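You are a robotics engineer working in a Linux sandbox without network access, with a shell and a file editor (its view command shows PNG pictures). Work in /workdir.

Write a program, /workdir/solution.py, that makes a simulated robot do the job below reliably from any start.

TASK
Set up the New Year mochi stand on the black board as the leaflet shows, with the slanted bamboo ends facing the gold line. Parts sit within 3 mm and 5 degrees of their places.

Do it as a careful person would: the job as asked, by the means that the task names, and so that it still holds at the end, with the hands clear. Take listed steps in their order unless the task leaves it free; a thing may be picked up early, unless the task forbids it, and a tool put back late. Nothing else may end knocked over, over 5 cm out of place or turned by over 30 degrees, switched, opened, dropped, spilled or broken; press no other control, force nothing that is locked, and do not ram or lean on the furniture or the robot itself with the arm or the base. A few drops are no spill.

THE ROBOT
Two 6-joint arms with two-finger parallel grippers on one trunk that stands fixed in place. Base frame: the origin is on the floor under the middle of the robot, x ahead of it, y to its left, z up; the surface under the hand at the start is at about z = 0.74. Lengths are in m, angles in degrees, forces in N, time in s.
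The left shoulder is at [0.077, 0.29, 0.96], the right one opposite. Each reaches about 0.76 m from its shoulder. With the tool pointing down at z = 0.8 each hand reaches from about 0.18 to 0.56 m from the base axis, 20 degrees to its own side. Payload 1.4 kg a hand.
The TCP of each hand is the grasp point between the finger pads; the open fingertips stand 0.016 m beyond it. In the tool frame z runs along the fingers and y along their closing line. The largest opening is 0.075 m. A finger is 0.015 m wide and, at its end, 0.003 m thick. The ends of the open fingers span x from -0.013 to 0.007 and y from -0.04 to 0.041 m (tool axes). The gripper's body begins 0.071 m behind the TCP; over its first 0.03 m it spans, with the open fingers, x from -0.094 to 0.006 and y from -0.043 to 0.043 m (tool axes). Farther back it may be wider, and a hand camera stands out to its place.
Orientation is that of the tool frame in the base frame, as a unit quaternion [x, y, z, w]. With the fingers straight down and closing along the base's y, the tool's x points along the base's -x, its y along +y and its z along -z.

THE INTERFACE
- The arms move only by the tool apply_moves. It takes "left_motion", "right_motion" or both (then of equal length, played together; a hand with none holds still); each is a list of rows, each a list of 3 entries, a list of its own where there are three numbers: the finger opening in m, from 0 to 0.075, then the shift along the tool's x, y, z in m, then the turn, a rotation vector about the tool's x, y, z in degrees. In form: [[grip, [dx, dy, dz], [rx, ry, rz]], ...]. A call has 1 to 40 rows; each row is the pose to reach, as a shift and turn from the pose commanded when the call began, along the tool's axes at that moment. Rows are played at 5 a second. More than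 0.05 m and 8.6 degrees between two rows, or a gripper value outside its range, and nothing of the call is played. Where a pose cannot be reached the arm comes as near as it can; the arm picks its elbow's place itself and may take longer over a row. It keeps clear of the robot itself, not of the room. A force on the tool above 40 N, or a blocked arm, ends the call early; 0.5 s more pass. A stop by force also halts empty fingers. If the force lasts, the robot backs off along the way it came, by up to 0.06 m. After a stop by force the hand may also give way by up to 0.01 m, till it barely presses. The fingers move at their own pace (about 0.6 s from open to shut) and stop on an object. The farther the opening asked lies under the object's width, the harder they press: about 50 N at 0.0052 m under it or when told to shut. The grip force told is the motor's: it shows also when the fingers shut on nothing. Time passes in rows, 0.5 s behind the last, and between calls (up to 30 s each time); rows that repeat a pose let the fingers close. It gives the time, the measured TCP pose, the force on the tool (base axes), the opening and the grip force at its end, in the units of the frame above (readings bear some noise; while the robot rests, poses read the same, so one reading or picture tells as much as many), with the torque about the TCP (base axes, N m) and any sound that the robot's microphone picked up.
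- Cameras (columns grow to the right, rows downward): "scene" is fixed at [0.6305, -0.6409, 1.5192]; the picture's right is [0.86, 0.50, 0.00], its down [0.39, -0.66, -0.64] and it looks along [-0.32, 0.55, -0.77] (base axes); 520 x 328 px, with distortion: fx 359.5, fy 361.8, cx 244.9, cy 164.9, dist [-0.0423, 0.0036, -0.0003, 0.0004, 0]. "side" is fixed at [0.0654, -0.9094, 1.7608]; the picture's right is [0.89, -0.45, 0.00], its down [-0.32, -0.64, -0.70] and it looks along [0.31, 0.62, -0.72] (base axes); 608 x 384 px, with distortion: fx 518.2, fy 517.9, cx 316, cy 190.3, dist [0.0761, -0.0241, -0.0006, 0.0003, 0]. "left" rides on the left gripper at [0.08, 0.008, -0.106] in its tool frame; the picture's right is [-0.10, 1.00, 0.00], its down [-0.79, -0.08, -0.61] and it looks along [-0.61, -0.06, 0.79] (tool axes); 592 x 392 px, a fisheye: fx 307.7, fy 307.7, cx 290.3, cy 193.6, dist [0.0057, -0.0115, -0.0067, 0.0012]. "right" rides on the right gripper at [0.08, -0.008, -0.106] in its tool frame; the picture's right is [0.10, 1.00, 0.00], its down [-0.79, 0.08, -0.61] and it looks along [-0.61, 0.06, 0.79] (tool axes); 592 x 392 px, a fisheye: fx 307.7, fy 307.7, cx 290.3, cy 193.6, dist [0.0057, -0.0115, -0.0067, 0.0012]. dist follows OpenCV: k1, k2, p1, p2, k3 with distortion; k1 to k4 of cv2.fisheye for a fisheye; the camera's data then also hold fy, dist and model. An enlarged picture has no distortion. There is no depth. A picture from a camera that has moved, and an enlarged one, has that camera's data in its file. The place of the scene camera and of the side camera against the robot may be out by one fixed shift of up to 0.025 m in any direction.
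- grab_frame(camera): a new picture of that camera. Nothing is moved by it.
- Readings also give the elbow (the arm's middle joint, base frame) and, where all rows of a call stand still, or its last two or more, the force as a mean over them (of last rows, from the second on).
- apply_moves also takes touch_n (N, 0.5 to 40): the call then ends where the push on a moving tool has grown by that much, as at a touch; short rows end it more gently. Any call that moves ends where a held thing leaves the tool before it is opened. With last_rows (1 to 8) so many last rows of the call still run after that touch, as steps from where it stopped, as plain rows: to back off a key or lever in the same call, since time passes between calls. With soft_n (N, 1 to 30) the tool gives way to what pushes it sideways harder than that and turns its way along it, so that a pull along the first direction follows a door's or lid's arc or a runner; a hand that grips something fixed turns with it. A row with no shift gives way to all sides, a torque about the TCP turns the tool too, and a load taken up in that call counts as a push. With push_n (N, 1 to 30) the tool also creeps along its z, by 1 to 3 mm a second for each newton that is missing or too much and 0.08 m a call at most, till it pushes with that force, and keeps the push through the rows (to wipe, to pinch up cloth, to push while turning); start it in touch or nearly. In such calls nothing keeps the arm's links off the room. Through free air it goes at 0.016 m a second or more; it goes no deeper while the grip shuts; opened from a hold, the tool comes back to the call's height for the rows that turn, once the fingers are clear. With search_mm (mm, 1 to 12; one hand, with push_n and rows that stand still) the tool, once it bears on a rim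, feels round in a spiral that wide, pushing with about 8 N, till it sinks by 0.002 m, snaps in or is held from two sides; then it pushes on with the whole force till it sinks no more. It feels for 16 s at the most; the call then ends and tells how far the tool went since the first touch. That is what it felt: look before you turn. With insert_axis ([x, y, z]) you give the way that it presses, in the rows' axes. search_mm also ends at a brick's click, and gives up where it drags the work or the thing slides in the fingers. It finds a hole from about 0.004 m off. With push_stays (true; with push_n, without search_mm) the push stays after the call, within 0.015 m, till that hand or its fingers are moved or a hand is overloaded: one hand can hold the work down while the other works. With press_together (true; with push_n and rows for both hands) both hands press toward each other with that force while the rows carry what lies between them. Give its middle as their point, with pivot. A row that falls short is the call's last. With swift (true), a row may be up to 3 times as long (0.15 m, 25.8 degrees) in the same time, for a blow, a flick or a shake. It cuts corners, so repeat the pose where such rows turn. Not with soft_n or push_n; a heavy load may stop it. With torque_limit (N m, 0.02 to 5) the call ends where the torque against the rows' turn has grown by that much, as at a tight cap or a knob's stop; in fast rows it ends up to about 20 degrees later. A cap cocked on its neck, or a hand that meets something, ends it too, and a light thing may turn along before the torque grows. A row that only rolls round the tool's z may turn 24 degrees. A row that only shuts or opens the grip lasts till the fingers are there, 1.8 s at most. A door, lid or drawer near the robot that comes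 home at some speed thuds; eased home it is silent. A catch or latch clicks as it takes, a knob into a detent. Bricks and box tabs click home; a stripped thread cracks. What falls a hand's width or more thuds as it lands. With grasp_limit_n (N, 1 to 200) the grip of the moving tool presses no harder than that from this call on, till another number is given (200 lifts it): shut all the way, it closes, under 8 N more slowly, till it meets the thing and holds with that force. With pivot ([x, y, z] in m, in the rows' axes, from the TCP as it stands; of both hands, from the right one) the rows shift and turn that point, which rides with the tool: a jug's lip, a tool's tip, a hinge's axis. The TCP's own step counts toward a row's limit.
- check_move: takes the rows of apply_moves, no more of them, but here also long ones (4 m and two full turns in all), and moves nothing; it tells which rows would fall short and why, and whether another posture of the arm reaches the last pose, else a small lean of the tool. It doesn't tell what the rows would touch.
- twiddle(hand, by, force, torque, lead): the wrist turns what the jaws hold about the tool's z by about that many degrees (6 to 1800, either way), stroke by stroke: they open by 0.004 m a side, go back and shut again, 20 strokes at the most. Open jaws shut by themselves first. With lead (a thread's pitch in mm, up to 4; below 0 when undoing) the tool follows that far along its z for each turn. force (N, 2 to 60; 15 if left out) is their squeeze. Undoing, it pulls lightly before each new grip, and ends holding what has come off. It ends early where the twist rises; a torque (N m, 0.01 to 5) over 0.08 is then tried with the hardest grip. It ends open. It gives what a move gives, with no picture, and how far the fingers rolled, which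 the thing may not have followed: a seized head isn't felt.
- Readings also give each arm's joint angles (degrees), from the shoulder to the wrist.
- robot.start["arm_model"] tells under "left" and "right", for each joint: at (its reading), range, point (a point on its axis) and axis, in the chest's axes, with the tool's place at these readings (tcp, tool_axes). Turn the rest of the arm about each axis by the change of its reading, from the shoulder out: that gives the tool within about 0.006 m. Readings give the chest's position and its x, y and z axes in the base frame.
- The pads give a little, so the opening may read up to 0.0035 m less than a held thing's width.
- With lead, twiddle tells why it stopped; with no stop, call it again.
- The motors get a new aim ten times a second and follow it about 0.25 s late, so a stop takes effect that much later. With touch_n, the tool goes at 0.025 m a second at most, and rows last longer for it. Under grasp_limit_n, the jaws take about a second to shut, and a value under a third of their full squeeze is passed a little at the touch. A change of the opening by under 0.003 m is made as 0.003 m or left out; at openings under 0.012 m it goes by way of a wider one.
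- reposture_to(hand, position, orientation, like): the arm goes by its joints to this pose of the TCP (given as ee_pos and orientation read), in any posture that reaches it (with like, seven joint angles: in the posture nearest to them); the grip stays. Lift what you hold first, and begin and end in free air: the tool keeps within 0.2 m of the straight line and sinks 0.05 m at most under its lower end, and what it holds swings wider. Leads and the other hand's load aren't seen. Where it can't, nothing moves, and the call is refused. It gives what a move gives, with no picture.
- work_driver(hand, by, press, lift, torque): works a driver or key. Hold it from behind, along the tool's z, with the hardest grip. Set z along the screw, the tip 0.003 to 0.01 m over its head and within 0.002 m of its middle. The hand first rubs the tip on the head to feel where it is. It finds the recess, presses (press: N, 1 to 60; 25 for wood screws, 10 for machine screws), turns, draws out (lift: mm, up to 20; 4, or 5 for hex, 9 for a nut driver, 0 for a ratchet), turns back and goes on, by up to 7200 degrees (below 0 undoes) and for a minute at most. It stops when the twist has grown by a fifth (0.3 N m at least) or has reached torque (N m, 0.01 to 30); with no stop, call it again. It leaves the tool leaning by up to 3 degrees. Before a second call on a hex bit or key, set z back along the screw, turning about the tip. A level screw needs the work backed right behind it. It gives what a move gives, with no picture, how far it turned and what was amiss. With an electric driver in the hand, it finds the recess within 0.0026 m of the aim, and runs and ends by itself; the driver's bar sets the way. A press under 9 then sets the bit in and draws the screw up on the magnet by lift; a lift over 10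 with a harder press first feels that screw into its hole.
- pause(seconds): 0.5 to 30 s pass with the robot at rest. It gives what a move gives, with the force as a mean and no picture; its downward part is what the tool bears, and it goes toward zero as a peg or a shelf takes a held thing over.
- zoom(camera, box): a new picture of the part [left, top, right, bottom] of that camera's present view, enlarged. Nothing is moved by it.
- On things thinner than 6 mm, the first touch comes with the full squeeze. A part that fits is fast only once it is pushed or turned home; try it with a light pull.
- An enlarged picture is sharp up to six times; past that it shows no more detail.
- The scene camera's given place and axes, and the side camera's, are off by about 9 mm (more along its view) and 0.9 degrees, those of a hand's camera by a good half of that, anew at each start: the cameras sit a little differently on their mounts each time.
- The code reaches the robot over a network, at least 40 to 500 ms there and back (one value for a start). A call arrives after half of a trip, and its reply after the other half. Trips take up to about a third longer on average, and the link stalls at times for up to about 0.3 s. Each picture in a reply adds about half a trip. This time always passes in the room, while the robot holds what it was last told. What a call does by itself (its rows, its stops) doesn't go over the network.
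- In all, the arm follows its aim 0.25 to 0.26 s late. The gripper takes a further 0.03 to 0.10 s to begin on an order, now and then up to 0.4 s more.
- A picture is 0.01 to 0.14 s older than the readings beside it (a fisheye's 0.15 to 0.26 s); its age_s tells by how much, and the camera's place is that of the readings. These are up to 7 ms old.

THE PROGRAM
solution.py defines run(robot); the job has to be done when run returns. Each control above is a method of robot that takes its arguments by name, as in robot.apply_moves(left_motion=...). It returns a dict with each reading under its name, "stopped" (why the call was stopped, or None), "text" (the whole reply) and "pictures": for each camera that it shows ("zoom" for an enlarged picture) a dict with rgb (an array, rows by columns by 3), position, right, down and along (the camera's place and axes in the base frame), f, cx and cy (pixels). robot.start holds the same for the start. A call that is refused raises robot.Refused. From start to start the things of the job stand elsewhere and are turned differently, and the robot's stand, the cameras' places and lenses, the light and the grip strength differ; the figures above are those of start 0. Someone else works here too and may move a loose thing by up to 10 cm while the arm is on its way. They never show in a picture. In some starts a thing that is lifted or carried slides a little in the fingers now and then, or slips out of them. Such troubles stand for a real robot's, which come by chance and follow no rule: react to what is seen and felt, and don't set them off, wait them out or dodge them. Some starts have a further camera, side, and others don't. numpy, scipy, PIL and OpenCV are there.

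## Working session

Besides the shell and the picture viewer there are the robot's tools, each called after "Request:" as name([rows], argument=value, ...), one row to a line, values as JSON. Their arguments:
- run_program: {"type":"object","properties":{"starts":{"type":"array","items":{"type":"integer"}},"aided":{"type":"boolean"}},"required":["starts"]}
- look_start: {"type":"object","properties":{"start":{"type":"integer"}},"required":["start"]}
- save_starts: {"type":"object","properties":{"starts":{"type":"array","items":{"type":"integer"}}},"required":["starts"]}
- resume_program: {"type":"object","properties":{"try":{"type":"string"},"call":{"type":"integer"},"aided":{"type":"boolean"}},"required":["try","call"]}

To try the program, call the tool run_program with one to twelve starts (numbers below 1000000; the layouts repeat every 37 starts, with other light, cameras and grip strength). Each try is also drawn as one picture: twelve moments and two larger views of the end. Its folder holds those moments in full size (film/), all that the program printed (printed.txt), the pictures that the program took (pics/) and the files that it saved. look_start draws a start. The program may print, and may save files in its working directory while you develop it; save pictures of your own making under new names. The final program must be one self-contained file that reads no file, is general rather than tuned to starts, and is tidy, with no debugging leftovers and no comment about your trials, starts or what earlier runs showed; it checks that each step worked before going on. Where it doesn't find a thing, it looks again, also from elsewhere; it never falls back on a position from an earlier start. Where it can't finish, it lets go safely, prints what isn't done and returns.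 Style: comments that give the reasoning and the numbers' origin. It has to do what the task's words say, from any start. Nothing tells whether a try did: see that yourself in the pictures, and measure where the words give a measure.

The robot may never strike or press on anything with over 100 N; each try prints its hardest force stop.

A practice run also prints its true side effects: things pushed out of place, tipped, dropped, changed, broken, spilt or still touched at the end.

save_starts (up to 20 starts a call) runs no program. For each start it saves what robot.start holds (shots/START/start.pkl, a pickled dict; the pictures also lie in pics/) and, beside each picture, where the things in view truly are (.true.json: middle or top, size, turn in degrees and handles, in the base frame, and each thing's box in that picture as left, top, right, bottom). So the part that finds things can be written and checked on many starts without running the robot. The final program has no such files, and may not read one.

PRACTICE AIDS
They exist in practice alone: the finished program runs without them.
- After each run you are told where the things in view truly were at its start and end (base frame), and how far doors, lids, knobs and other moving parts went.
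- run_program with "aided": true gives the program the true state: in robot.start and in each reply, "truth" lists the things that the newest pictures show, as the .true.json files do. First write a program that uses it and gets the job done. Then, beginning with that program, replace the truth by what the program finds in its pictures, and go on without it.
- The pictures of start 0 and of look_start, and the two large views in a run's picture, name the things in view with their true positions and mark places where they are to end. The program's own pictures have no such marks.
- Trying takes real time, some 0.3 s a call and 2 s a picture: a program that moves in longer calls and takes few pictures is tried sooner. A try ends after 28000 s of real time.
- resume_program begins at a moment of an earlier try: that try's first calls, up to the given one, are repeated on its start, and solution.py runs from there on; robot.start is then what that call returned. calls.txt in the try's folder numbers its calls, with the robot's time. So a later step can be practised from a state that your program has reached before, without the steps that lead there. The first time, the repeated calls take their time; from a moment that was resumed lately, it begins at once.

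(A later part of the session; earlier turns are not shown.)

```bash
cd /workdir && cat src/90_job.py
```

```text
# ---------------------------------------------------------------- the job

# Poses of the tool as (ahead, outward, height, heading inward, lean), well above all that stands on the table.
PARK = 0.22, 0.52, 0.99, -50, 0
SURVEY = [(0.30, 0.44, 0.99, -10, 5), (0.36, 0.38, 1.0, 0, 27), (0.36, 0.12, 1.0, 15, 27), (0.31, 0.16, 0.99, 10, 5)]
SECOND_SURVEY = [(0.26, 0.30, 0.98, 25, -5), (0.38, 0.24, 1.02, -30, 25), (0.38, 0.42, 1.02, 35, 25), (0.27, 0.05, 0.98, -15, 0)]


def lookout(arm, ahead, outward, height, heading, lean):
    R = turn(2, arm.kin.sign * heading * DEG) @ turn(1, -lean * DEG) @ FINGERS_DOWN
    return pose(R, (ahead, -arm.kin.sign * outward, height))


class Job:
    def __init__(self, robot):
        self.arms = [Arm(robot, side) for side in ("left", "right")]
        self.scene = Scene(self.arms)
        self.eyes = Eyes(robot, self.scene)
        self.troubles = Trouble, robot.Refused
        self.setbacks = 0  # since a part was last taken up

    # Getting about

    def move(self, arm, motion, *arguments):
        """Runs a motion. A soft load that settles in the grip is taken for a lost one, so then it goes on."""
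        for _ in range(3):
            stopped = motion(*arguments)
            self.scene.carry_loads()
            if arm.load and not arm.feels_load():
                raise Lost(arm.load, "has slipped out of the fingers")
            if not stopped:
                return
            if "left the tool" not in stopped:
                break
        raise Trouble(f"the {arm.side} arm: {stopped}")

    def go(self, arm, *tools):
        """Goes to the first of these poses to which there is a clear way."""
        def travel():
            way = next(filter(None, (self.scene.way(arm, arm.joints_for(T)) for T in tools)), None)
            return arm.travel(*way) if way else "no clear way"

        if arm.astray:
            arm.reposture(arm.tool())
        arm.drift = np.eye(4)
        self.move(arm, travel)

    def go_to_best(self, arm, viewpoints):
        arm.grip = OPEN
        self.go(arm, *(T for _, T in sorted(viewpoints, key=lambda viewpoint: viewpoint[0])[:10]))

    def park(self, arm):
        if np.linalg.norm(offset(arm.tool(), lookout(arm, *PARK))[:3]) > 0.03:
            self.go(arm, lookout(arm, *PARK))

    # Looking round

    def tour(self, poses):
        views = []
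        for arm in self.arms:
            self.park(self.scene.other(arm))
            arm.grip = OPEN
            for where in poses:
                self.go(arm, lookout(arm, *where))
                views.append(self.eyes.whole(arm))
        return views

    def survey(self):
        """Looks over the table for all that isn't known; if something stays hidden, from other places too."""
        scene, views = self.scene, []
        for poses in SURVEY, SECOND_SURVEY:
            views += self.tour(poses)
            if scene.board.pose is None and not self.eyes.calibrate(views):
                continue
            if scene.leaflet.pose is None:
                self.eyes.find_leaflet(views)
            # The plainest colours first: what is known can't be taken for something else.
            for part in sorted(scene.parts, key=lambda p: p.patch.colour is IS_DARK):
                found = part.pose is None and self.eyes.find(part, views)
                if found:
                    self.note(part, found.pose, part is scene.fan)
            missing = [thing.name for thing in (scene.board, scene.leaflet, *scene.parts) if thing.pose is None]
            if not missing:
                return
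        raise Trouble("not found: " + ", ".join(missing))

    def note(self, part, T, with_holder=False):
        if with_holder or (part is self.scene.fan and self.scene.in_holder()):
            self.scene.holder.pose = standing(*T[:2, 3], TABLE_Z, yaw_of(T))
        part.pose, part.lost, hand = T, False, self.scene.hand_with(part)
        if hand:
            hand.hold = inv(hand.tool()) @ T

    def on_board(self, part):
        return self.scene.board.shape.solids[0].distance(apply(inv(self.scene.board.pose), part.pose[:3, 3]) * (1, 1, 0)) < 1e-6

    def find_again(self, part):
        """For a part that isn't where it was: looks there from above, then over the whole table."""
        last, arm = part.pose[:3, 3], self.arms[int(part.pose[1, 3] < 0)]
        self.park(self.scene.other(arm))
        places = [(cost + lean_of(-T), T) for cost, T in self.scene.viewpoints(arm, last[None] + 0.03 * UP, 0.36) if T[2, 3] > 0.94]
        part.pose = None
        self.go_to_best(arm, places)
        found = self.eyes.find(part, [self.eyes.whole(arm)], last)
        if found and sureness(found) > GOOD:
            self.note(part, found.pose, part is self.scene.fan)

    def watch(self, arm, fan):
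        """Brings a free hand's camera before the fan's face. A hand that pinches the leaf sees it only edge-on."""
        points = apply(fan.pose, MM * np.array([(0, 0, z) for z in range(-20, 161, 20)] + [(0, 40, 132), (0, -40, 132)]))
        self.go_to_best(arm, [(cost - 3 * abs(unit(points.mean(0) - (T @ arm.seat())[:3, 3]) @ fan.pose[:3, 0]), T)
                              for distance in (0.23, 0.3) for cost, T in self.scene.viewpoints(arm, points, distance, [fan])])

    def look(self, arms, part, spread, guesses=None):
        """Measures a part from where these hands are; near the board, against the board."""
        views = [self.eyes.whole(arm) for arm in arms]
        if self.on_board(part):
            for view in views:
                self.eyes.see_board(view)
        return self.eyes.measure(part, views, spread, None if guesses is None else guesses(part.pose))

    def see_load(self, arm, watchers):
        """Measures how a hand holds its load, which may have slid down by some 16 mm and tipped in the fingers.
        The stalks of a posy are in the hand's shadow and the fan is flat between the pads, so these keep their heading."""
        part = arm.load
        seen = self.look(watchers, part, spread(2, 3, 1 if part.turns > 4 else 3, 0.7 if part.sink and part.turns == 1 else 3),
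                         lambda T: [shifted(T, -drop * MM * UP) for drop in (0, 8, 16)])
        if seen is None:
            raise Trouble(f"the {part.name} isn't in the hand as it should be")
        if not part.sink:
            # A round outline tells its direction well but not its distance; that follows from its sliding only downward.
            middle, expected = apply(seen, part.middle), apply(part.pose, part.middle)
            sight = middle - (arm.tool() @ arm.seat())[:3, 3]
            seen = shifted(seen, sight * ((expected - middle)[:2] @ sight[:2]) / (sight[:2] @ sight[:2]))
        self.note(part, seen)

    # Taking

    def close_in(self, part, move, trusting=False):
        """Brings an open hand round a part, with a look before and after. Tells whether the part was as expected."""
        arm, planned, is_fan = move.arm, part.pose, part is self.scene.fan
        arm.grip = opening_for(move.width)
        self.go(arm, stand_off(part, part.pose, part.pose @ move.grip))
        # From afar, the heading of a posy or of the orange is easily mistaken; edge-on, the fan's can't be bettered.
        yaws = range(0, 360, 30) if part.turns == 1 and not is_fan else [0]
        seen = self.look([arm], part, spread(3, 2, 0.7, 1.5 if is_fan else 10),
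                         lambda T: [T @ standing(0, 0, 0, yaw * DEG) for yaw in yaws])
        if seen is None:
            raise Lost(part, "isn't where it was")
        self.note(part, seen)
        if not near(seen, planned, 8, 8):
            return False
        self.move(arm, arm.approach, part.pose @ move.grip)
        seen = self.look([arm], part, spread(1.5, 1.5, 0.7, 1))
        if seen is not None and near(seen, part.pose, 5, 8):
            self.note(part, seen)
        elif not trusting:
            self.back_off(arm, part)
            return False
        return True

    def back_off(self, arm, part):
        self.move(arm, arm.line, stand_off(part, part.pose, arm.tool()), 0.05)

    def grasp(self, part, move):
        arm = move.arm
        arm.settle(part.pose @ move.grip, FINGERTIPS, np.array([2 * MM, 2 * MM, 1.7 * MM, 4 * DEG, 4 * DEG, 4 * DEG]), 3)
        if part.squeeze < 7:  # from close by, the fingers meet soft food more slowly
            arm.set_grip(move.width + 4 * MM, grasp_limit_n=part.squeeze)
        arm.set_grip(0, 3, grasp_limit_n=part.squeeze)
        if not (arm.feels_load() and 0.75 * move.width - 2 * MM < arm.width < move.width + 4 * MM):
            width = arm.width
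            arm.set_grip(opening_for(move.width))
            self.back_off(arm, part)
            raise Trouble(f"the fingers closed to {width / MM:.0f} mm on the {part.name}")
        if "mochi" in part.name:
            part.shape = squashed(part.shape, move.grip[:3, 1], (arm.width + 2 * MM) / np.ptp(part.box[:, 0]))
        # The fingers centre the part between them, and lay the fan flat.
        hold = inv(arm.tool()) @ part.pose
        if part is self.scene.fan:
            hold = pose(rotm(np.cross((hold @ move.grip)[:3, 1], (0, 1, 0)))) @ hold
        arm.load, arm.hold, arm.span = part, shifted(hold, (0, -(hold @ move.grip)[1, 3], 0)), move.width
        part.done, self.setbacks = False, 0

    def take(self, part, direct):
        """Lifts a part; returns the move planned for it."""
        for attempt in range(5):
            move = self.scene.plan(part, direct)
            self.park(self.scene.other(move.arm))
            try:
                if self.close_in(part, move, trusting=attempt >= 2):  # from the grip, the hand may hide too much of it
                    self.grasp(part, move)
                    self.lift(move.arm, 0.045 if part is self.scene.fan else 0.03)
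                    return move
            except self.troubles:
                part.doubt(move.arm, move.grip)
                raise
        raise Lost(part, "is seen somewhere else each time")

    def lift(self, arm, height):
        self.move(arm, arm.line, shifted(arm.tool(), height * UP), 0.04)

    # Putting

    def deliver(self, part, move, direct):
        """Carries a held part to the move's goal and leaves it there. One that has slid may need a new plan."""
        for _ in range(5):
            arm, other = move.arm, self.scene.other(move.arm)
            self.park(other)
            self.go(arm, *self.stagings(move))
            watchers = [arm]
            if part is self.scene.fan:
                self.watch(other, part)
                watchers = [other] if move.taker else [arm, other]
            self.see_load(arm, watchers)
            if not near(inv(arm.hold), move.grip, 7, 6):
                move = self.scene.plan(part, direct)
            elif move.taker:
                self.hand_over(part, move)
                move = self.scene.plan(part)
            else:
                return self.put(part, move, watchers)
        raise Trouble(f"the {part.name} doesn't get to its place")

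    def stagings(self, move):
        """Poses of the tool for the end of a carry, the best first. The fan's slot is only 12 mm from the dish,
        too near for a fast arm, so the fan stops farther back or, if that is too far for the arm, higher up."""
        arm, hover = move.arm, 0 if move.taker else move.sink + HOVER
        shifts = [(0.012, 0, hover), (0, 0, hover + 0.07)] if arm.load is self.scene.fan and move.sink else []
        tools = [move.goal @ pose(p=shift) @ inv(arm.hold) for shift in shifts + [(0, 0, hover)]]
        tools = [T for T in tools if arm.room(arm.joints_for(T)) > 0]
        return sorted(tools, key=lambda T: -min(arm.room(arm.joints_for(T)), 14 * DEG))

    def hand_over(self, part, move):
        if not any(self.close_in(part, move.taker, trusting) for trusting in (False, True)):
            raise Trouble(f"the other hand doesn't get to the {part.name}")
        self.grasp(part, move.taker)
        self.release(move.arm)

    def put(self, part, move, watchers):
        arm, sink, board = move.arm, move.sink, self.scene.board
        place = inv(board.pose) @ move.goal
        tolerance = np.array([0.7 * MM, 0.7 * MM, (3 if sink else 1.5) * MM, 2 * DEG, 2 * DEG, 2 * DEG])
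        if not (sink or self.on_board(part)):
            tolerance[:2] = 5 * MM

        def goal(height):
            return shifted(board.pose @ place, height * UP)

        def tool(height):
            return goal(height) @ inv(arm.hold)

        def miss():
            return offset(arm.tool() @ arm.hold, goal(0))

        for _ in range(4):
            for _ in range(2):
                if not near(arm.tool(), tool(sink + HOVER), 5, 4):
                    self.move(arm, arm.line, tool(sink + HOVER), 0.03)
                    self.see_load(arm, watchers)
            if sink:
                self.move(arm, arm.approach, tool(sink + 6 * MM))
                if miss()[2] > sink + MM:
                    arm.settle(tool(max(miss()[2], sink + 3 * MM)), arm.hold[:3, 3], tolerance, 4)
                self.move(arm, arm.line, tool(-4 * MM), 0.01)
                if miss()[2] > 2 * MM:
                    self.move(arm, arm.stir, tool(-6 * MM))
                self.see_load(arm, watchers)
            else:
                # Each further move scatters by a millimetre, so what needs no pushing in is let go just over its place.
                self.move(arm, arm.approach, tool(3 * MM))
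                arm.settle(tool(1.5 * MM), arm.hold[:3, 3], tolerance, 4)
            if self.seated(part, miss(), sink, tolerance):
                break
            self.move(arm, arm.line, tool(sink + HOVER), 0.03)
            self.see_load(arm, watchers)
        else:
            raise Trouble(f"the {part.name} won't go into its place")
        self.release(arm, goal(0))
        seen = self.look(watchers, part, spread(2, 1.5, 1.5, 3))
        if seen is None:
            raise Lost(part, "isn't where it was let go")
        part.pose = seen
        if self.on_board(part):
            part.tries += 1
            part.done = self.scene.misplacement(part) < (0.7 if part.tries < 4 else 1)

    def seated(self, part, miss, sink, tolerance):
        if sink:
            return miss[2] < 3.2 * MM  # the ledges in the mouths hold a part 4 mm up or more
        return np.all(np.abs(miss - [0, 0, 1.5 * MM, 0, 0, 0]) < 2 * tolerance)

    def release(self, arm, T=None):
        part, arm.load = arm.load, None
        part.pose, part.shape = part.pose if T is None else T, part.free_shape
        arm.set_grip(opening_for(arm.span))
        self.back_off(arm, part)

    # The whole job

    def inspect(self):
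        """A last look at the finished stand from both sides. Tells whether every part is still in its place."""
        scene = self.scene
        points = np.array([apply(part.pose, part.middle) for part in scene.parts])
        for arm in self.arms:
            self.park(arm)
        for arm in self.arms:
            self.go_to_best(arm, [(cost - 2 * lean_of(-T), T) for cost, T in scene.viewpoints(arm, points, 0.28, scene.parts)
                                  if arm.kin.sign * (scene.board.pose - T @ arm.seat())[1, 3] > 0.12])
        views = [self.eyes.whole(arm) for arm in self.arms]
        for view in views:
            self.eyes.see_board(view)
        for part in scene.parts:
            seen = self.eyes.measure(part, views, spread(2, 1.5, 1.5, 3))
            if seen is not None:
                part.pose = seen
                scene.misplacement(part)
        return True

    def advance(self):
        """One step toward the finished stand. Tells whether it is finished."""
        scene = self.scene
        due = next((part for part in scene.parts if not part.done), None)
        held = next((arm.load for arm in self.arms if arm.load), None)
        lost = [part for part in scene.parts if part.lost and part.pose is not None]
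        if held:
            direct = held is due and self.setbacks < 2
            self.deliver(held, scene.plan(held, direct), direct)
        elif lost:
            self.find_again(lost[0])
        elif due is None:
            return self.inspect()
        elif scene.leaflet.pose is None or due.pose is None:
            self.survey()
        else:
            part = scene.topmost(due)
            self.deliver(part, self.take(part, part is due), part is due)
        return False

    def recover(self, trouble):
        """Takes note of what a trouble tells, and draws the hands away from the table."""
        self.setbacks += 1
        if isinstance(trouble, Lost) and not self.scene.hand_with(trouble.part):
            trouble.part.lost, trouble.part.done = True, False
        for arm in self.arms:
            if arm.load and not arm.feels_load():
                arm.load.lost, arm.load.shape, arm.load = True, arm.load.free_shape, None
            way = UP if arm.load else unit(UP - arm.tool()[:3, 2])
            T = shifted(arm.tool(), 0.03 * way)
            if arm.tool()[2, 3] < 0.9 and arm.room(arm.joints_for(T)) > 0:
                arm.line(T, 0.04)

    def work(self):
        for _ in range(40):
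            try:
                if self.advance():
                    break
            except self.troubles as trouble:
                self.recover(trouble)
                if self.setbacks > 4:
                    break
        for arm in self.arms:
            self.park(arm)


def run(robot):
    Job(robot).work()
```

```bash
cd /workdir && cat src/70_planning.py src/80_eyes.py
```

```text
# ---------------------------------------------------------------- clearance, ways and plans

HOVER = 22 * MM      # a part's foot above the mouth of its place; slow descents this long land best
TRAVEL_ROOM = 0.022  # beside a moving arm, which trails its aim and cuts corners
TRAVEL_SPEED = 25 * DEG
LINK_RADIUS = 0.04
# The controller keeps this far from the axes of the other upper arm, forearm and wrist, as check_move shows.
LINK_GUARDS = 0.14, 0.11, 0.095
TRUNK = [cuboid((-200, 145), (-400, 400), (0, 930)), cuboid((-100, 115), (-100, 100), (930, 1700))]
# Other people's things stand farther along the bench, none within 0.58 m of the board's middle.
NEIGHBOURS = [cuboid((-300, 400), y, (-22, 80)) for y in ((570, 1200), (-1200, -570))]
NEIGHBOURS += [cuboid((80, 400), (540, 1200), (-22, 250))]

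# A part's way to a goal with one grip. Sink: how deep it goes in there. Taker: the other hand's move, at a hand-over.
Move = collections.namedtuple("Move", "cost arm grip width goal sink taker", defaults=[None, 0, None])


def hand_bodies(tool, opening):
    """The hand as posed groups of solids, the camera last."""
    fingers = [(tool @ pose(p=(0, side * opening / 2, 0)), finger) for finger, side in zip(FINGERS, (1, -1))]
    return fingers + [(tool, PALM), (tool, CAMERA)]


def link_points(arm, joints):
    """The elbow, the middle of the forearm, and the two joints of the wrist."""
    points = arm.kin.links(joints)[1]
    return np.stack([points[..., 2, :], points[..., 2:4, :].mean(-2), points[..., 3, :], points[..., 4, :]], -2)


def arm_bodies(arm, joints, opening, radii=LINK_GUARDS):
    ball = lathe([(450, -1000), (1050, -420), (1050, 420), (450, 1000)], sides=8).points
    points = arm.kin.links(joints)[1]
    links = [Solid(np.vstack([radius * ball + points[i], radius * ball + points[i + 1]])) for i, radius in enumerate(radii, 1)]
    return [(np.eye(4), links)] + hand_bodies(arm.tool(joints), opening)


def arm_distances(arm, joints, opening, bodies, load=None):
    """Distances as above for the arm at a stack of joint angles; the load is points in the tool frame."""
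    hand, needs = HAND_POINTS + HAND_SIDES * np.reshape(opening, (-1, 1, 1)) / 2, HAND_ROOM
    if load is not None:
        hand, needs = np.vstack([hand[0], load]), np.r_[needs, np.zeros(len(load))]
    points = np.concatenate([apply(arm.tool(joints), hand), link_points(arm, joints)], -2)
    return distances(points, np.r_[needs, np.full(4, LINK_RADIUS)], bodies)


def stand_off(part, T, tool):
    """Where the hand starts toward a grip: halfway between above it and behind it, 25 mm over the part's top."""
    way = unit(UP - tool[..., :3, 2])
    rise = apply(T, part.box)[..., 2].max(-1) - tool[..., 2, 3] + 0.016 * np.abs(tool[..., 2, 2]) + 0.025
    return shifted(tool, way * (rise / way[..., 2])[..., None])


class Scene:
    """What is known of the bench, and what the arms can do on it."""

    def __init__(self, arms):
        self.arms, self.parts = arms, parts_in_order()
        self.board = Thing("board", board_shape(), Patch(IS_RED, 8, (600, 3500)))
        self.leaflet, self.holder = Thing("leaflet", leaflet_shape()), Thing("fan holder", holder_shape())
        self.fan = next(part for part in self.parts if part.name == "fan")

    def other(self, arm):
        return self.arms[arm is self.arms[0]]

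    def carry_loads(self):
        for arm in self.arms:
            if arm.load:
                arm.load.pose = arm.tool() @ arm.hold

    def things(self, without=()):
        self.carry_loads()
        return [thing for thing in (self.board, self.leaflet, self.holder, *self.parts)
                if thing.pose is not None and thing not in without]

    def bodies(self, without=()):
        found = [(thing.pose, thing.shape.solids) for thing in self.things(without)] + [(np.eye(4), TRUNK)]
        if self.board.pose is not None:
            found.append((standing(*self.board.pose[:3, 3]), NEIGHBOURS))
        return found

    def bodies_for(self, arm):
        """All that this arm must keep off, the other arm included, and the points of its own load."""
        other = self.other(arm)
        load = arm.load and apply(arm.hold, arm.load.points)
        return self.bodies([arm.load]) + arm_bodies(other, other.joints(), other.grip), load

    # Ways

    def way(self, arm, goal):
        """The shortest clear way to these joint angles, by way of poses above and behind its ends: its corners
        and its speed. Where no roomy way exists, one with half the room is taken at half the speed."""
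        start = arm.joints()
        bodies, load = self.bodies_for(arm)
        ends = np.array([start, goal])
        end_room = arm_distances(arm, ends, arm.grip, bodies, load)
        known = {}

        def clear(a, b, care):
            if (a.tobytes(), b.tobytes()) not in known:
                path = np.linspace(a, b, int(np.abs(b - a).max() / (2 * DEG)) + 2)
                gone = np.linalg.norm(arm.tool(path)[:, None, :3, 3] - arm.tool(ends)[:, :3, 3], axis=-1)
                known[a.tobytes(), b.tobytes()] = gone[..., None], arm_distances(arm, path, arm.grip, bodies, load)
            gone, room = known[a.tobytes(), b.tobytes()]
            # Near its ends a way may be as tight as they are.
            return np.all(room >= np.minimum((end_room - 2 * MM + 0.2 * care ** 2 * gone).min(1), care * TRAVEL_ROOM))

        def corners(joints):
            T = arm.tool(joints)
            back = unit((arm.kin.base - T[:3, 3]) * (1, 1, 0))
            shifts = np.array([up * UP + b * back for up in (0.03, 0.06, 0.1, 0.15, 0.21) for b in (0, 0.04, 0.09, 0.16)])
            found = arm.joints_for(shifted(T, shifts))
            found[:, 3] = np.minimum(found[:, 3], 80 * DEG)  # high up, the hand has to lean forward
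            return [joints, *found[arm.room(found) > 3 * DEG]]

        def length(way):
            return np.linalg.norm(np.diff(way, axis=0) * (1, 1, 1, 0.5, 0.5, 0.3), axis=1).sum()

        ways = sorted(((start, a, b, goal) for a in corners(start) for b in corners(goal)), key=length)
        for care, way in itertools.product((1, 0.5), ways):
            if clear(*way[:2], care) and clear(*way[2:], care) and clear(*way[1:3], care):
                return np.array(way), care * TRAVEL_SPEED
        return None

    def viewpoints(self, arm, points, distance, without=()):
        """Poses of the tool from which the camera sees these points from that far, clear of its fingers.
        Each has a cost that grows with what is hidden, and as the arm nears a joint's end or a thing."""
        headings, tilts = np.mgrid[-100:101:12.5, -30:51:10].reshape(2, -1) * DEG
        R, seat = turn(2, headings) @ turn(1, -tilts) @ FINGERS_DOWN, arm.seat()
        tools = pose(R, points.mean(0) - R @ apply(seat, distance * unit(np.array([0, -0.25, 1]))))
        joints, (bodies, _) = arm.joints_for(tools), self.bodies_for(arm)
        able = arm.room(joints) > 6 * DEG
        gaps = arm_distances(arm, joints[able], OPEN, bodies).min(-1) if able.any() else []
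        other, found = self.other(arm), []
        screens = self.bodies(without) + arm_bodies(other, other.joints(), other.width, [LINK_RADIUS] * 3)
        for T, q, gap in zip(tools[able], joints[able], gaps):
            if gap > 0.015:
                eye = (T @ seat)[:3, 3]
                hidden = np.any([solid.hides(apply(inv(B), eye), apply(inv(B), points), 0) for B, solids in screens for solid in solids], 0)
                found.append((3 * hidden.mean() + np.exp(-arm.room(q) / (15 * DEG)) + 40 * (FAR - gap), T))
        return found

    # Plans

    def effort(self, arm, part, T, grips, widths, bodies):
        """How awkward it is to take or leave a part at T with these grips: infinite if impossible, else a sum
        that grows as joints near their ends, as the hand leans, and as it nears something. Without bodies,
        only the joints are judged. T may be a stack."""
        tools = T @ grips
        # The grip is judged a little raised, as the fingertips may brush what the part stands on.
        stations = np.stack([shifted(tools, 3 * MM * UP), stand_off(part, T, tools), shifted(tools, (part.sink + HOVER) * UP)])
        joints = arm.joints_for(stations)
        room = arm.room(joints).min(0)
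        cost = 2 * np.exp(-np.maximum(room, 0) / (6 * DEG)) + 0.2 * ((lean_of(-tools) - 15 * DEG) / (45 * DEG)) ** 2
        # An arm that is nearly straight is soft up and down and can hardly correct its reach.
        cost = np.where(room > 2.5 * DEG, cost + 2 * np.exp(-np.maximum(joints[0, ..., 2] - 20 * DEG, 0) / (12 * DEG)), np.inf)
        able = np.isfinite(cost)
        if bodies and able.any():
            openings = opening_for(np.broadcast_to(widths, able.shape)[able])
            ways = np.stack([joints[0][able], (joints[0][able] + joints[1][able]) / 2, joints[1][able]])
            gaps = arm_distances(arm, ways, openings, bodies).min(0)
            cost[able] += np.where(gaps.min(-1) > 0, np.exp(-np.maximum(gaps, 0) / (5 * MM)).sum(-1), np.inf)
        return cost

    def efforts(self, part, poses, grips, widths):
        """The efforts by pose, arm and grip."""
        bodies = self.bodies([part])
        return np.array([[self.effort(arm, part, T, grips, widths, bodies) for arm in self.arms] for T in poses])

    def free_places(self, part):
        places = self.board.pose @ part.places
        taken = [other.pose[:3, 3] for other in self.parts if other.name == part.name and other is not part and other.pose is not None]
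        return np.array([T for T in places if all(np.linalg.norm(T[:3, 3] - p) > 0.03 for p in taken)])

    def drift_below(self, part):
        """How far the part that carries this one in the stack stands off its own place."""
        n = self.parts.index(part)
        return (self.parts[n - 1].pose - self.board.pose)[:3, 3] * (1, 1, 0) if 0 < n < 5 and self.parts[n - 1].done else np.zeros(3)

    def misplacement(self, part):
        """How far a part is from the nearest of its places, as a share of the 3 mm and 5 degrees allowed.
        In the stack, it has to suit both the board and the part below."""
        middle = pose(p=part.middle)
        misses = np.array([offset(part.alike(part.pose, T) @ middle, T @ middle) for T in self.free_places(part)])
        misses[:, 2] /= 2  # heights are measured less well, and only tell whether it has gone home
        misses[:, :3] = max(misses[:, :3], misses[:, :3] - self.drift_below(part), key=np.linalg.norm)
        return np.maximum(np.linalg.norm(misses[:, :3], axis=1) / (3 * MM), np.linalg.norm(misses[:, 3:], axis=1) / (5 * DEG)).min()

    def free_spots(self, part):
        """Poses on the table, in front of the board or beside it, where a part can be set down for a new grip."""
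        grid = [(x, y, TABLE_Z) for x in np.arange(-0.17, 0.06, 0.02) for y in np.arange(-0.36, 0.37, 0.02)]
        spots = np.array(grid) + self.board.pose[:3, 3] * (1, 1, 0)
        radius = np.linalg.norm(part.points[:, :2], axis=1).max()
        room = distances(spots[:, None] + 0.015 * UP, radius, self.bodies([part]))[:, 1:].min(1)
        spots = spots[(room > 0.018) & (spots[:, 0] - radius > self.board.pose[0, 3] - 0.21)]
        yaws = np.arange(0, 360, 15) * DEG
        return pose(turn(2, yaws), spots[:, None]).reshape(-1, 4, 4)

    def hand_with(self, part):
        return next((arm for arm in self.arms if arm.load is part), None)

    def in_holder(self):
        return self.holder.pose is not None and not self.hand_with(self.fan) and near(self.fan.pose, self.holder.pose @ IN_HOLDER, 8, 10)

    def topmost(self, part):
        """The highest part that rests on this one, or the part itself."""
        pile = [other for other in self.parts if other.pose is not None and not other.lost
                and np.linalg.norm((other.pose - part.pose)[:2, 3]) < 0.035]
        return max(pile, key=lambda other: apply(other.pose, other.middle)[2])

    def plan(self, part, direct=True):
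        """The next move of a part: to its place if one grip serves at both ends, else to a change of grip."""
        places, hand = shifted(self.free_places(part), self.drift_below(part) / 2), self.hand_with(part)
        if hand:
            grips, widths = inv(hand.hold)[None], np.array([hand.span])
            here = np.array([[0 if arm is hand else np.inf] for arm in self.arms])
        else:
            grips, widths = part.grips, part.widths
            here = self.efforts(part, [part.pose], grips, widths)[0] + part.doubts
        there = self.efforts(part, places, grips, widths)
        k, a, g = np.unravel_index(np.argmin(here + there), there.shape)
        move = Move(here[a, g] + there[k, a, g] if direct else np.inf, self.arms[a], grips[g], widths[g], places[k], part.sink)
        if move.cost > 4:
            there = (self.efforts(part, places, part.grips, part.widths) if hand else there).min(0) + part.doubts
            firsts, seconds = self.easiest(here, grips, widths), self.easiest(there, part.grips, part.widths)
            change = self.hand_overs if part is self.fan else self.relays
            move = min([move, *change(part, firsts, seconds)], key=lambda m: m.cost)
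        if not np.isfinite(move.cost):
            raise Trouble(f"no grip takes the {part.name} toward its place")
        return move

    def easiest(self, costs, grips, widths):
        return [Move(costs[a, g], self.arms[a], grips[g], widths[g])
                for a in (0, 1) for g in np.argsort(costs[a])[:12] if np.isfinite(costs[a, g])]

    def costs_at(self, part, moves, spots, bodies=None):
        return np.array([move.cost + self.effort(move.arm, part, spots, move.grip, move.width, bodies) for move in moves])

    def relays(self, part, firsts, seconds):
        """The best move to a spot on the table where one of the first grips can give way to one of the second."""
        spots = self.free_spots(part)
        if not (firsts and seconds and len(spots)):
            return []
        # Clearance is slow to work out, so that is done for a sample of the spots that the joints allow.
        rough = self.costs_at(part, firsts, spots).min(0) + self.costs_at(part, seconds, spots).min(0)
        order = np.argsort(rough)[:np.isfinite(rough).sum() + 1]
        spots = spots[order[np.unique((np.linspace(0, 0.7, 60) ** 2 * len(order)).astype(int))]]
        bodies = self.bodies([part])
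        total = self.costs_at(part, firsts, spots, bodies) + self.costs_at(part, seconds, spots, bodies).min(0)
        i, k = np.unravel_index(np.argmin(total), total.shape)
        return [firsts[i]._replace(cost=total[i, k] + 1, goal=spots[k])]

    def hand_overs(self, part, firsts, seconds):
        """The fan can't stand by itself, so it goes from hand to hand in the air, low over the table."""
        spots = np.array([standing(x, y, z, yaw * DEG) for x in np.arange(0.36, 0.49, 0.04) for y in np.arange(-0.24, 0.25, 0.06)
                          for z in (0.78, 0.82, 0.86) for yaw in range(-60, 61, 15)])
        bodies = self.bodies([part])
        spots = spots[distances(apply(spots, part.points), 0, bodies).min(1) > 0.035]
        pairs = [(giver, taker, min(self.passing(part, giver, taker), self.passing(part, taker, giver)))
                 for giver in firsts for taker in seconds if giver.arm is not taker.arm]
        pairs = [(giver._replace(cost=giver.cost + 1 + 4 * np.exp(-gap / (5 * MM))), taker) for giver, taker, gap in pairs if gap > 2 * MM]
        moves = []
        for giver, taker in sorted(pairs, key=lambda pair: pair[0].cost + pair[1].cost)[:12]:
            rough = self.costs_at(part, [giver, taker], spots).sum(0)
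            best = spots[np.argsort(rough + 4 * spots[:, 2, 3])[:40]]
            total = self.costs_at(part, [giver, taker], best, bodies).sum(0) + 4 * (best[:, 2, 3] - 0.78)
            for k in np.argsort(total)[:np.isfinite(total).sum()]:
                joints = [move.arm.joints_for(best[k] @ move.grip) for move in (giver, taker)]
                links = distances(link_points(taker.arm, joints[1]), LINK_RADIUS, arm_bodies(giver.arm, joints[0], giver.width))
                if links[1:].min() > 0.015:
                    moves.append(giver._replace(cost=total[k], goal=best[k], taker=taker))
                    break
        return moves

    @staticmethod
    def passing(part, moving, still):
        """The clearance between an open hand on its way to or from a part and the hand that holds it."""
        away = (stand_off(part, np.eye(4), moving.grip) - moving.grip)[:3, 3]
        tools = np.array([shifted(moving.grip, share * away) for share in (0, 0.15, 0.4)])
        hand = apply(tools, HAND_POINTS + HAND_SIDES * opening_for(moving.width) / 2)
        return distances(hand, HAND_ROOM / 2, hand_bodies(still.grip, still.width))[:, 1:].min()


# ---------------------------------------------------------------- looking

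BOARD_Z = TABLE_Z + 0.022
BENCH = (0.22, -0.62), (0.82, 0.62)  # corners of the stretch of table where the job's things may be
GOOD = 0.6  # right fits have a quality of 0.7 to 1, wrong ones seldom over 0.5


class HandView(View):
    """A hand camera's picture, kept with the arm's readings so that it can be placed anew after a calibration."""

    def __init__(self, picture, arm):
        super().__init__(picture, None)
        self.arm, self.q, self.lag, self.opening = arm, arm.q, arm.aim - arm.q, arm.width

    def tool(self):
        return self.arm.tool(self.q + self.arm.slack(self.q, self.lag, self.arm.errors))


class Eyes:
    """Finds the things in the hand cameras' pictures. The fixed cameras are too far off and miss parts of the table."""

    def __init__(self, robot, scene):
        self.robot, self.scene = robot, scene
        self.calibration = Calibration(scene.arms)

    def update(self, views):
        """Places the views, and what may hide things in them, by what is now known."""
        for view in views:
            other = self.scene.other(view.arm)
            view.camera = view.tool() @ view.arm.seat()
            view.screens = [(None, *body, 2 * MM) for body in hand_bodies(view.tool(), view.opening)[:-1]]
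            view.screens += [(thing.shape, thing.pose, thing.shape.solids, 1.5 * MM) for thing in self.scene.things()]
            if view is views[-1] or view.q is view.arm.q:
                view.screens += [(None, *body, 5 * MM) for body in arm_bodies(other, other.joints(), other.width, [LINK_RADIUS] * 3)]
        return views

    def whole(self, arm):
        return self.update([HandView(self.robot.grab_frame(camera=arm.side)["pictures"][arm.side], arm)])[0]

    def close_up(self, view, points):
        """An enlarged picture round these points; it shows finer detail than the whole one."""
        uv, size = view.project(points), np.array(view.rgb.shape[1::-1])
        half = min(max(0.6 * np.ptp(uv, axis=0).max(), 50), size[1] / 2 - 1)
        middle = np.clip((uv.min(0) + uv.max(0)) / 2, half, size - half)
        reply = self.robot.zoom(camera=view.arm.side, box=[int(c) for c in (*(middle - half), *(middle + half))])
        return self.update([HandView(reply["pictures"]["zoom"], view.arm)])[0]

    def calibrate(self, views):
        """From the first pictures: each camera's seat on its hand, the board's place and the arms' errors."""
        board = self.scene.board
        for arm in self.scene.arms:
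            own = [view for view in views if view.arm is arm]
            for view in own:
                view.camera, view.screens = arm.seat(), []
            found = climb(own, fingers_shape(), np.eye(4), spread(5, 5, 0.5, 0.5))
            if found.quality > GOOD:
                self.calibration.tips[arm] = apply(inv(arm.seat()) @ found.pose, FINGERTIPS)
        # At first a camera's direction is off by up to 7 degrees, so each view is searched by itself.
        for rough in True, False:
            self.calibration.records, seen = {arm: [] for arm in self.scene.arms}, []
            for view in self.update(views):
                if rough:
                    guesses = [standing(*spot, yaw * DEG) for yaw in (0, -15, 15, -30, 30) for spot in self.spots(view, board, BOARD_Z)]
                for T in guesses if rough else [board.pose]:
                    found = climb([view], board.shape, T, spread(10, 12, 3.5, 3.5) if rough else spread(3, 3, 1, 1))
                    if found.quality > 0.8 and found.count > 150:
                        self.calibration.add(view, found)
                        seen.append(found.pose)
                        break
            if not all(self.calibration.records.values()):
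                return False
            board.pose = self.calibration.solve(standing(*seen[0][:2, 3], BOARD_Z, yaw_of(seen[0])))
        return True

    def spots(self, view, thing, foot):
        P = patches(view, thing.patch, foot)
        return P[np.all((P[:, :2] > BENCH[0]) & (P[:, :2] < BENCH[1]), 1)]

    def find_leaflet(self, views):
        """It stands behind the board, 0.2 to 0.3 m from the red block."""
        leaflet, board = self.scene.leaflet, self.scene.board
        fits = [climb(self.update(views), leaflet.shape, board.pose @ standing(0.24, y, TABLE_Z - BOARD_Z), spread(25, 3, 1, 5))
                for y in (0, -0.07, 0.07)]
        found = max(fits, key=lambda f: f.quality)
        if found.quality > 0.45:
            leaflet.pose = standing(*found.pose[:2, 3], TABLE_Z, yaw_of(found.pose))

    def find(self, part, views, near=None):
        """Looks for a part that stands on the table at every patch of its colour, or those within 0.13 m of a place."""
        is_fan = part is self.scene.fan
        others, tries = self.scene.bodies([part, self.scene.holder] if is_fan else [part]), []
        for view in self.update(views):
            for spot in self.spots(view, part, TABLE_Z + is_fan * IN_HOLDER[2, 3]):
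                free = distances(spot[None] + 0.012 * UP, 0, others)[1:].min() > 0.008
                if free and (near is None or np.linalg.norm(spot - near) < 0.13):
                    tries.append((np.linalg.norm(spot - view.eye), view, spot))
        best, merit = None, GOOD - 0.25
        for distance, view, spot in sorted(tries, key=lambda t: t[0]):
            handicap = 0.3 * distance  # far off, even a wrong shape comes within a pixel
            if 0.95 - handicap > merit:
                yaws = range(-60, 61, 30) if is_fan else range(0, 360 // part.turns, 30)
                fits = [fit([view], part.shape, standing(*spot, yaw * DEG), spread(6, 1.5, 0.7, 12)) for yaw in yaws]
                found = fit([view], part.shape, max(fits, key=sureness).pose, spread(4, 1, 0.3, 8))
                if sureness(found) - handicap > merit:
                    best, merit = found, sureness(found) - handicap
        return best

    def see_board(self, view):
        """Learns from the board in this view and makes the arm's pose agree with it. Tells whether the board showed.
        The pedestal and the dish hide much of it, so once they sit in their places their own edges count with it."""
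        arm, board = view.arm, self.scene.board
        riders = [(part.shape, inv(board.pose) @ part.pose) for part in self.scene.parts[:2] if part.done]
        found = climb([view], board.shape, board.pose, spread(3, 3, 0.7, 0.7), riders)
        if found.quality < GOOD or found.count < 60:
            return False
        in_camera = inv(view.camera) @ found.pose
        if found.quality > 0.8 and found.count > 200:
            self.calibration.add(view, found)
            change = self.calibration.solve(board.pose) @ inv(board.pose)
            for thing in self.scene.things():
                thing.pose = change @ thing.pose
        arm.drift = np.eye(4)
        arm.drift = board.pose @ inv(view.tool() @ arm.seat() @ in_camera)
        self.update([view])
        return True

    def measure(self, part, views, spread, guesses=None):
        """Fits a part near its known pose, or the best of some guesses, in enlarged pictures. None if it isn't there."""
        guesses = [part.pose] if guesses is None else guesses
        closes = [self.close_up(view, np.vstack([apply(T, part.box) for T in guesses])) for view in views]
        riders = [(self.scene.holder.shape, inv(IN_HOLDER))] if part is self.scene.fan and self.scene.in_holder() else []
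        fits = [climb(closes, part.shape, T, spread, riders) for T in guesses]
        found = fit(closes, part.shape, max(fits, key=sureness).pose, spread / 2, riders)
        return part.alike(found.pose, part.pose) if found.quality > GOOD - 0.1 else None


def sureness(found):
    """A fit's quality, less an allowance for chance where only a part of the thing shows."""
    return found.quality - 0.4 * (1 - found.share)
```

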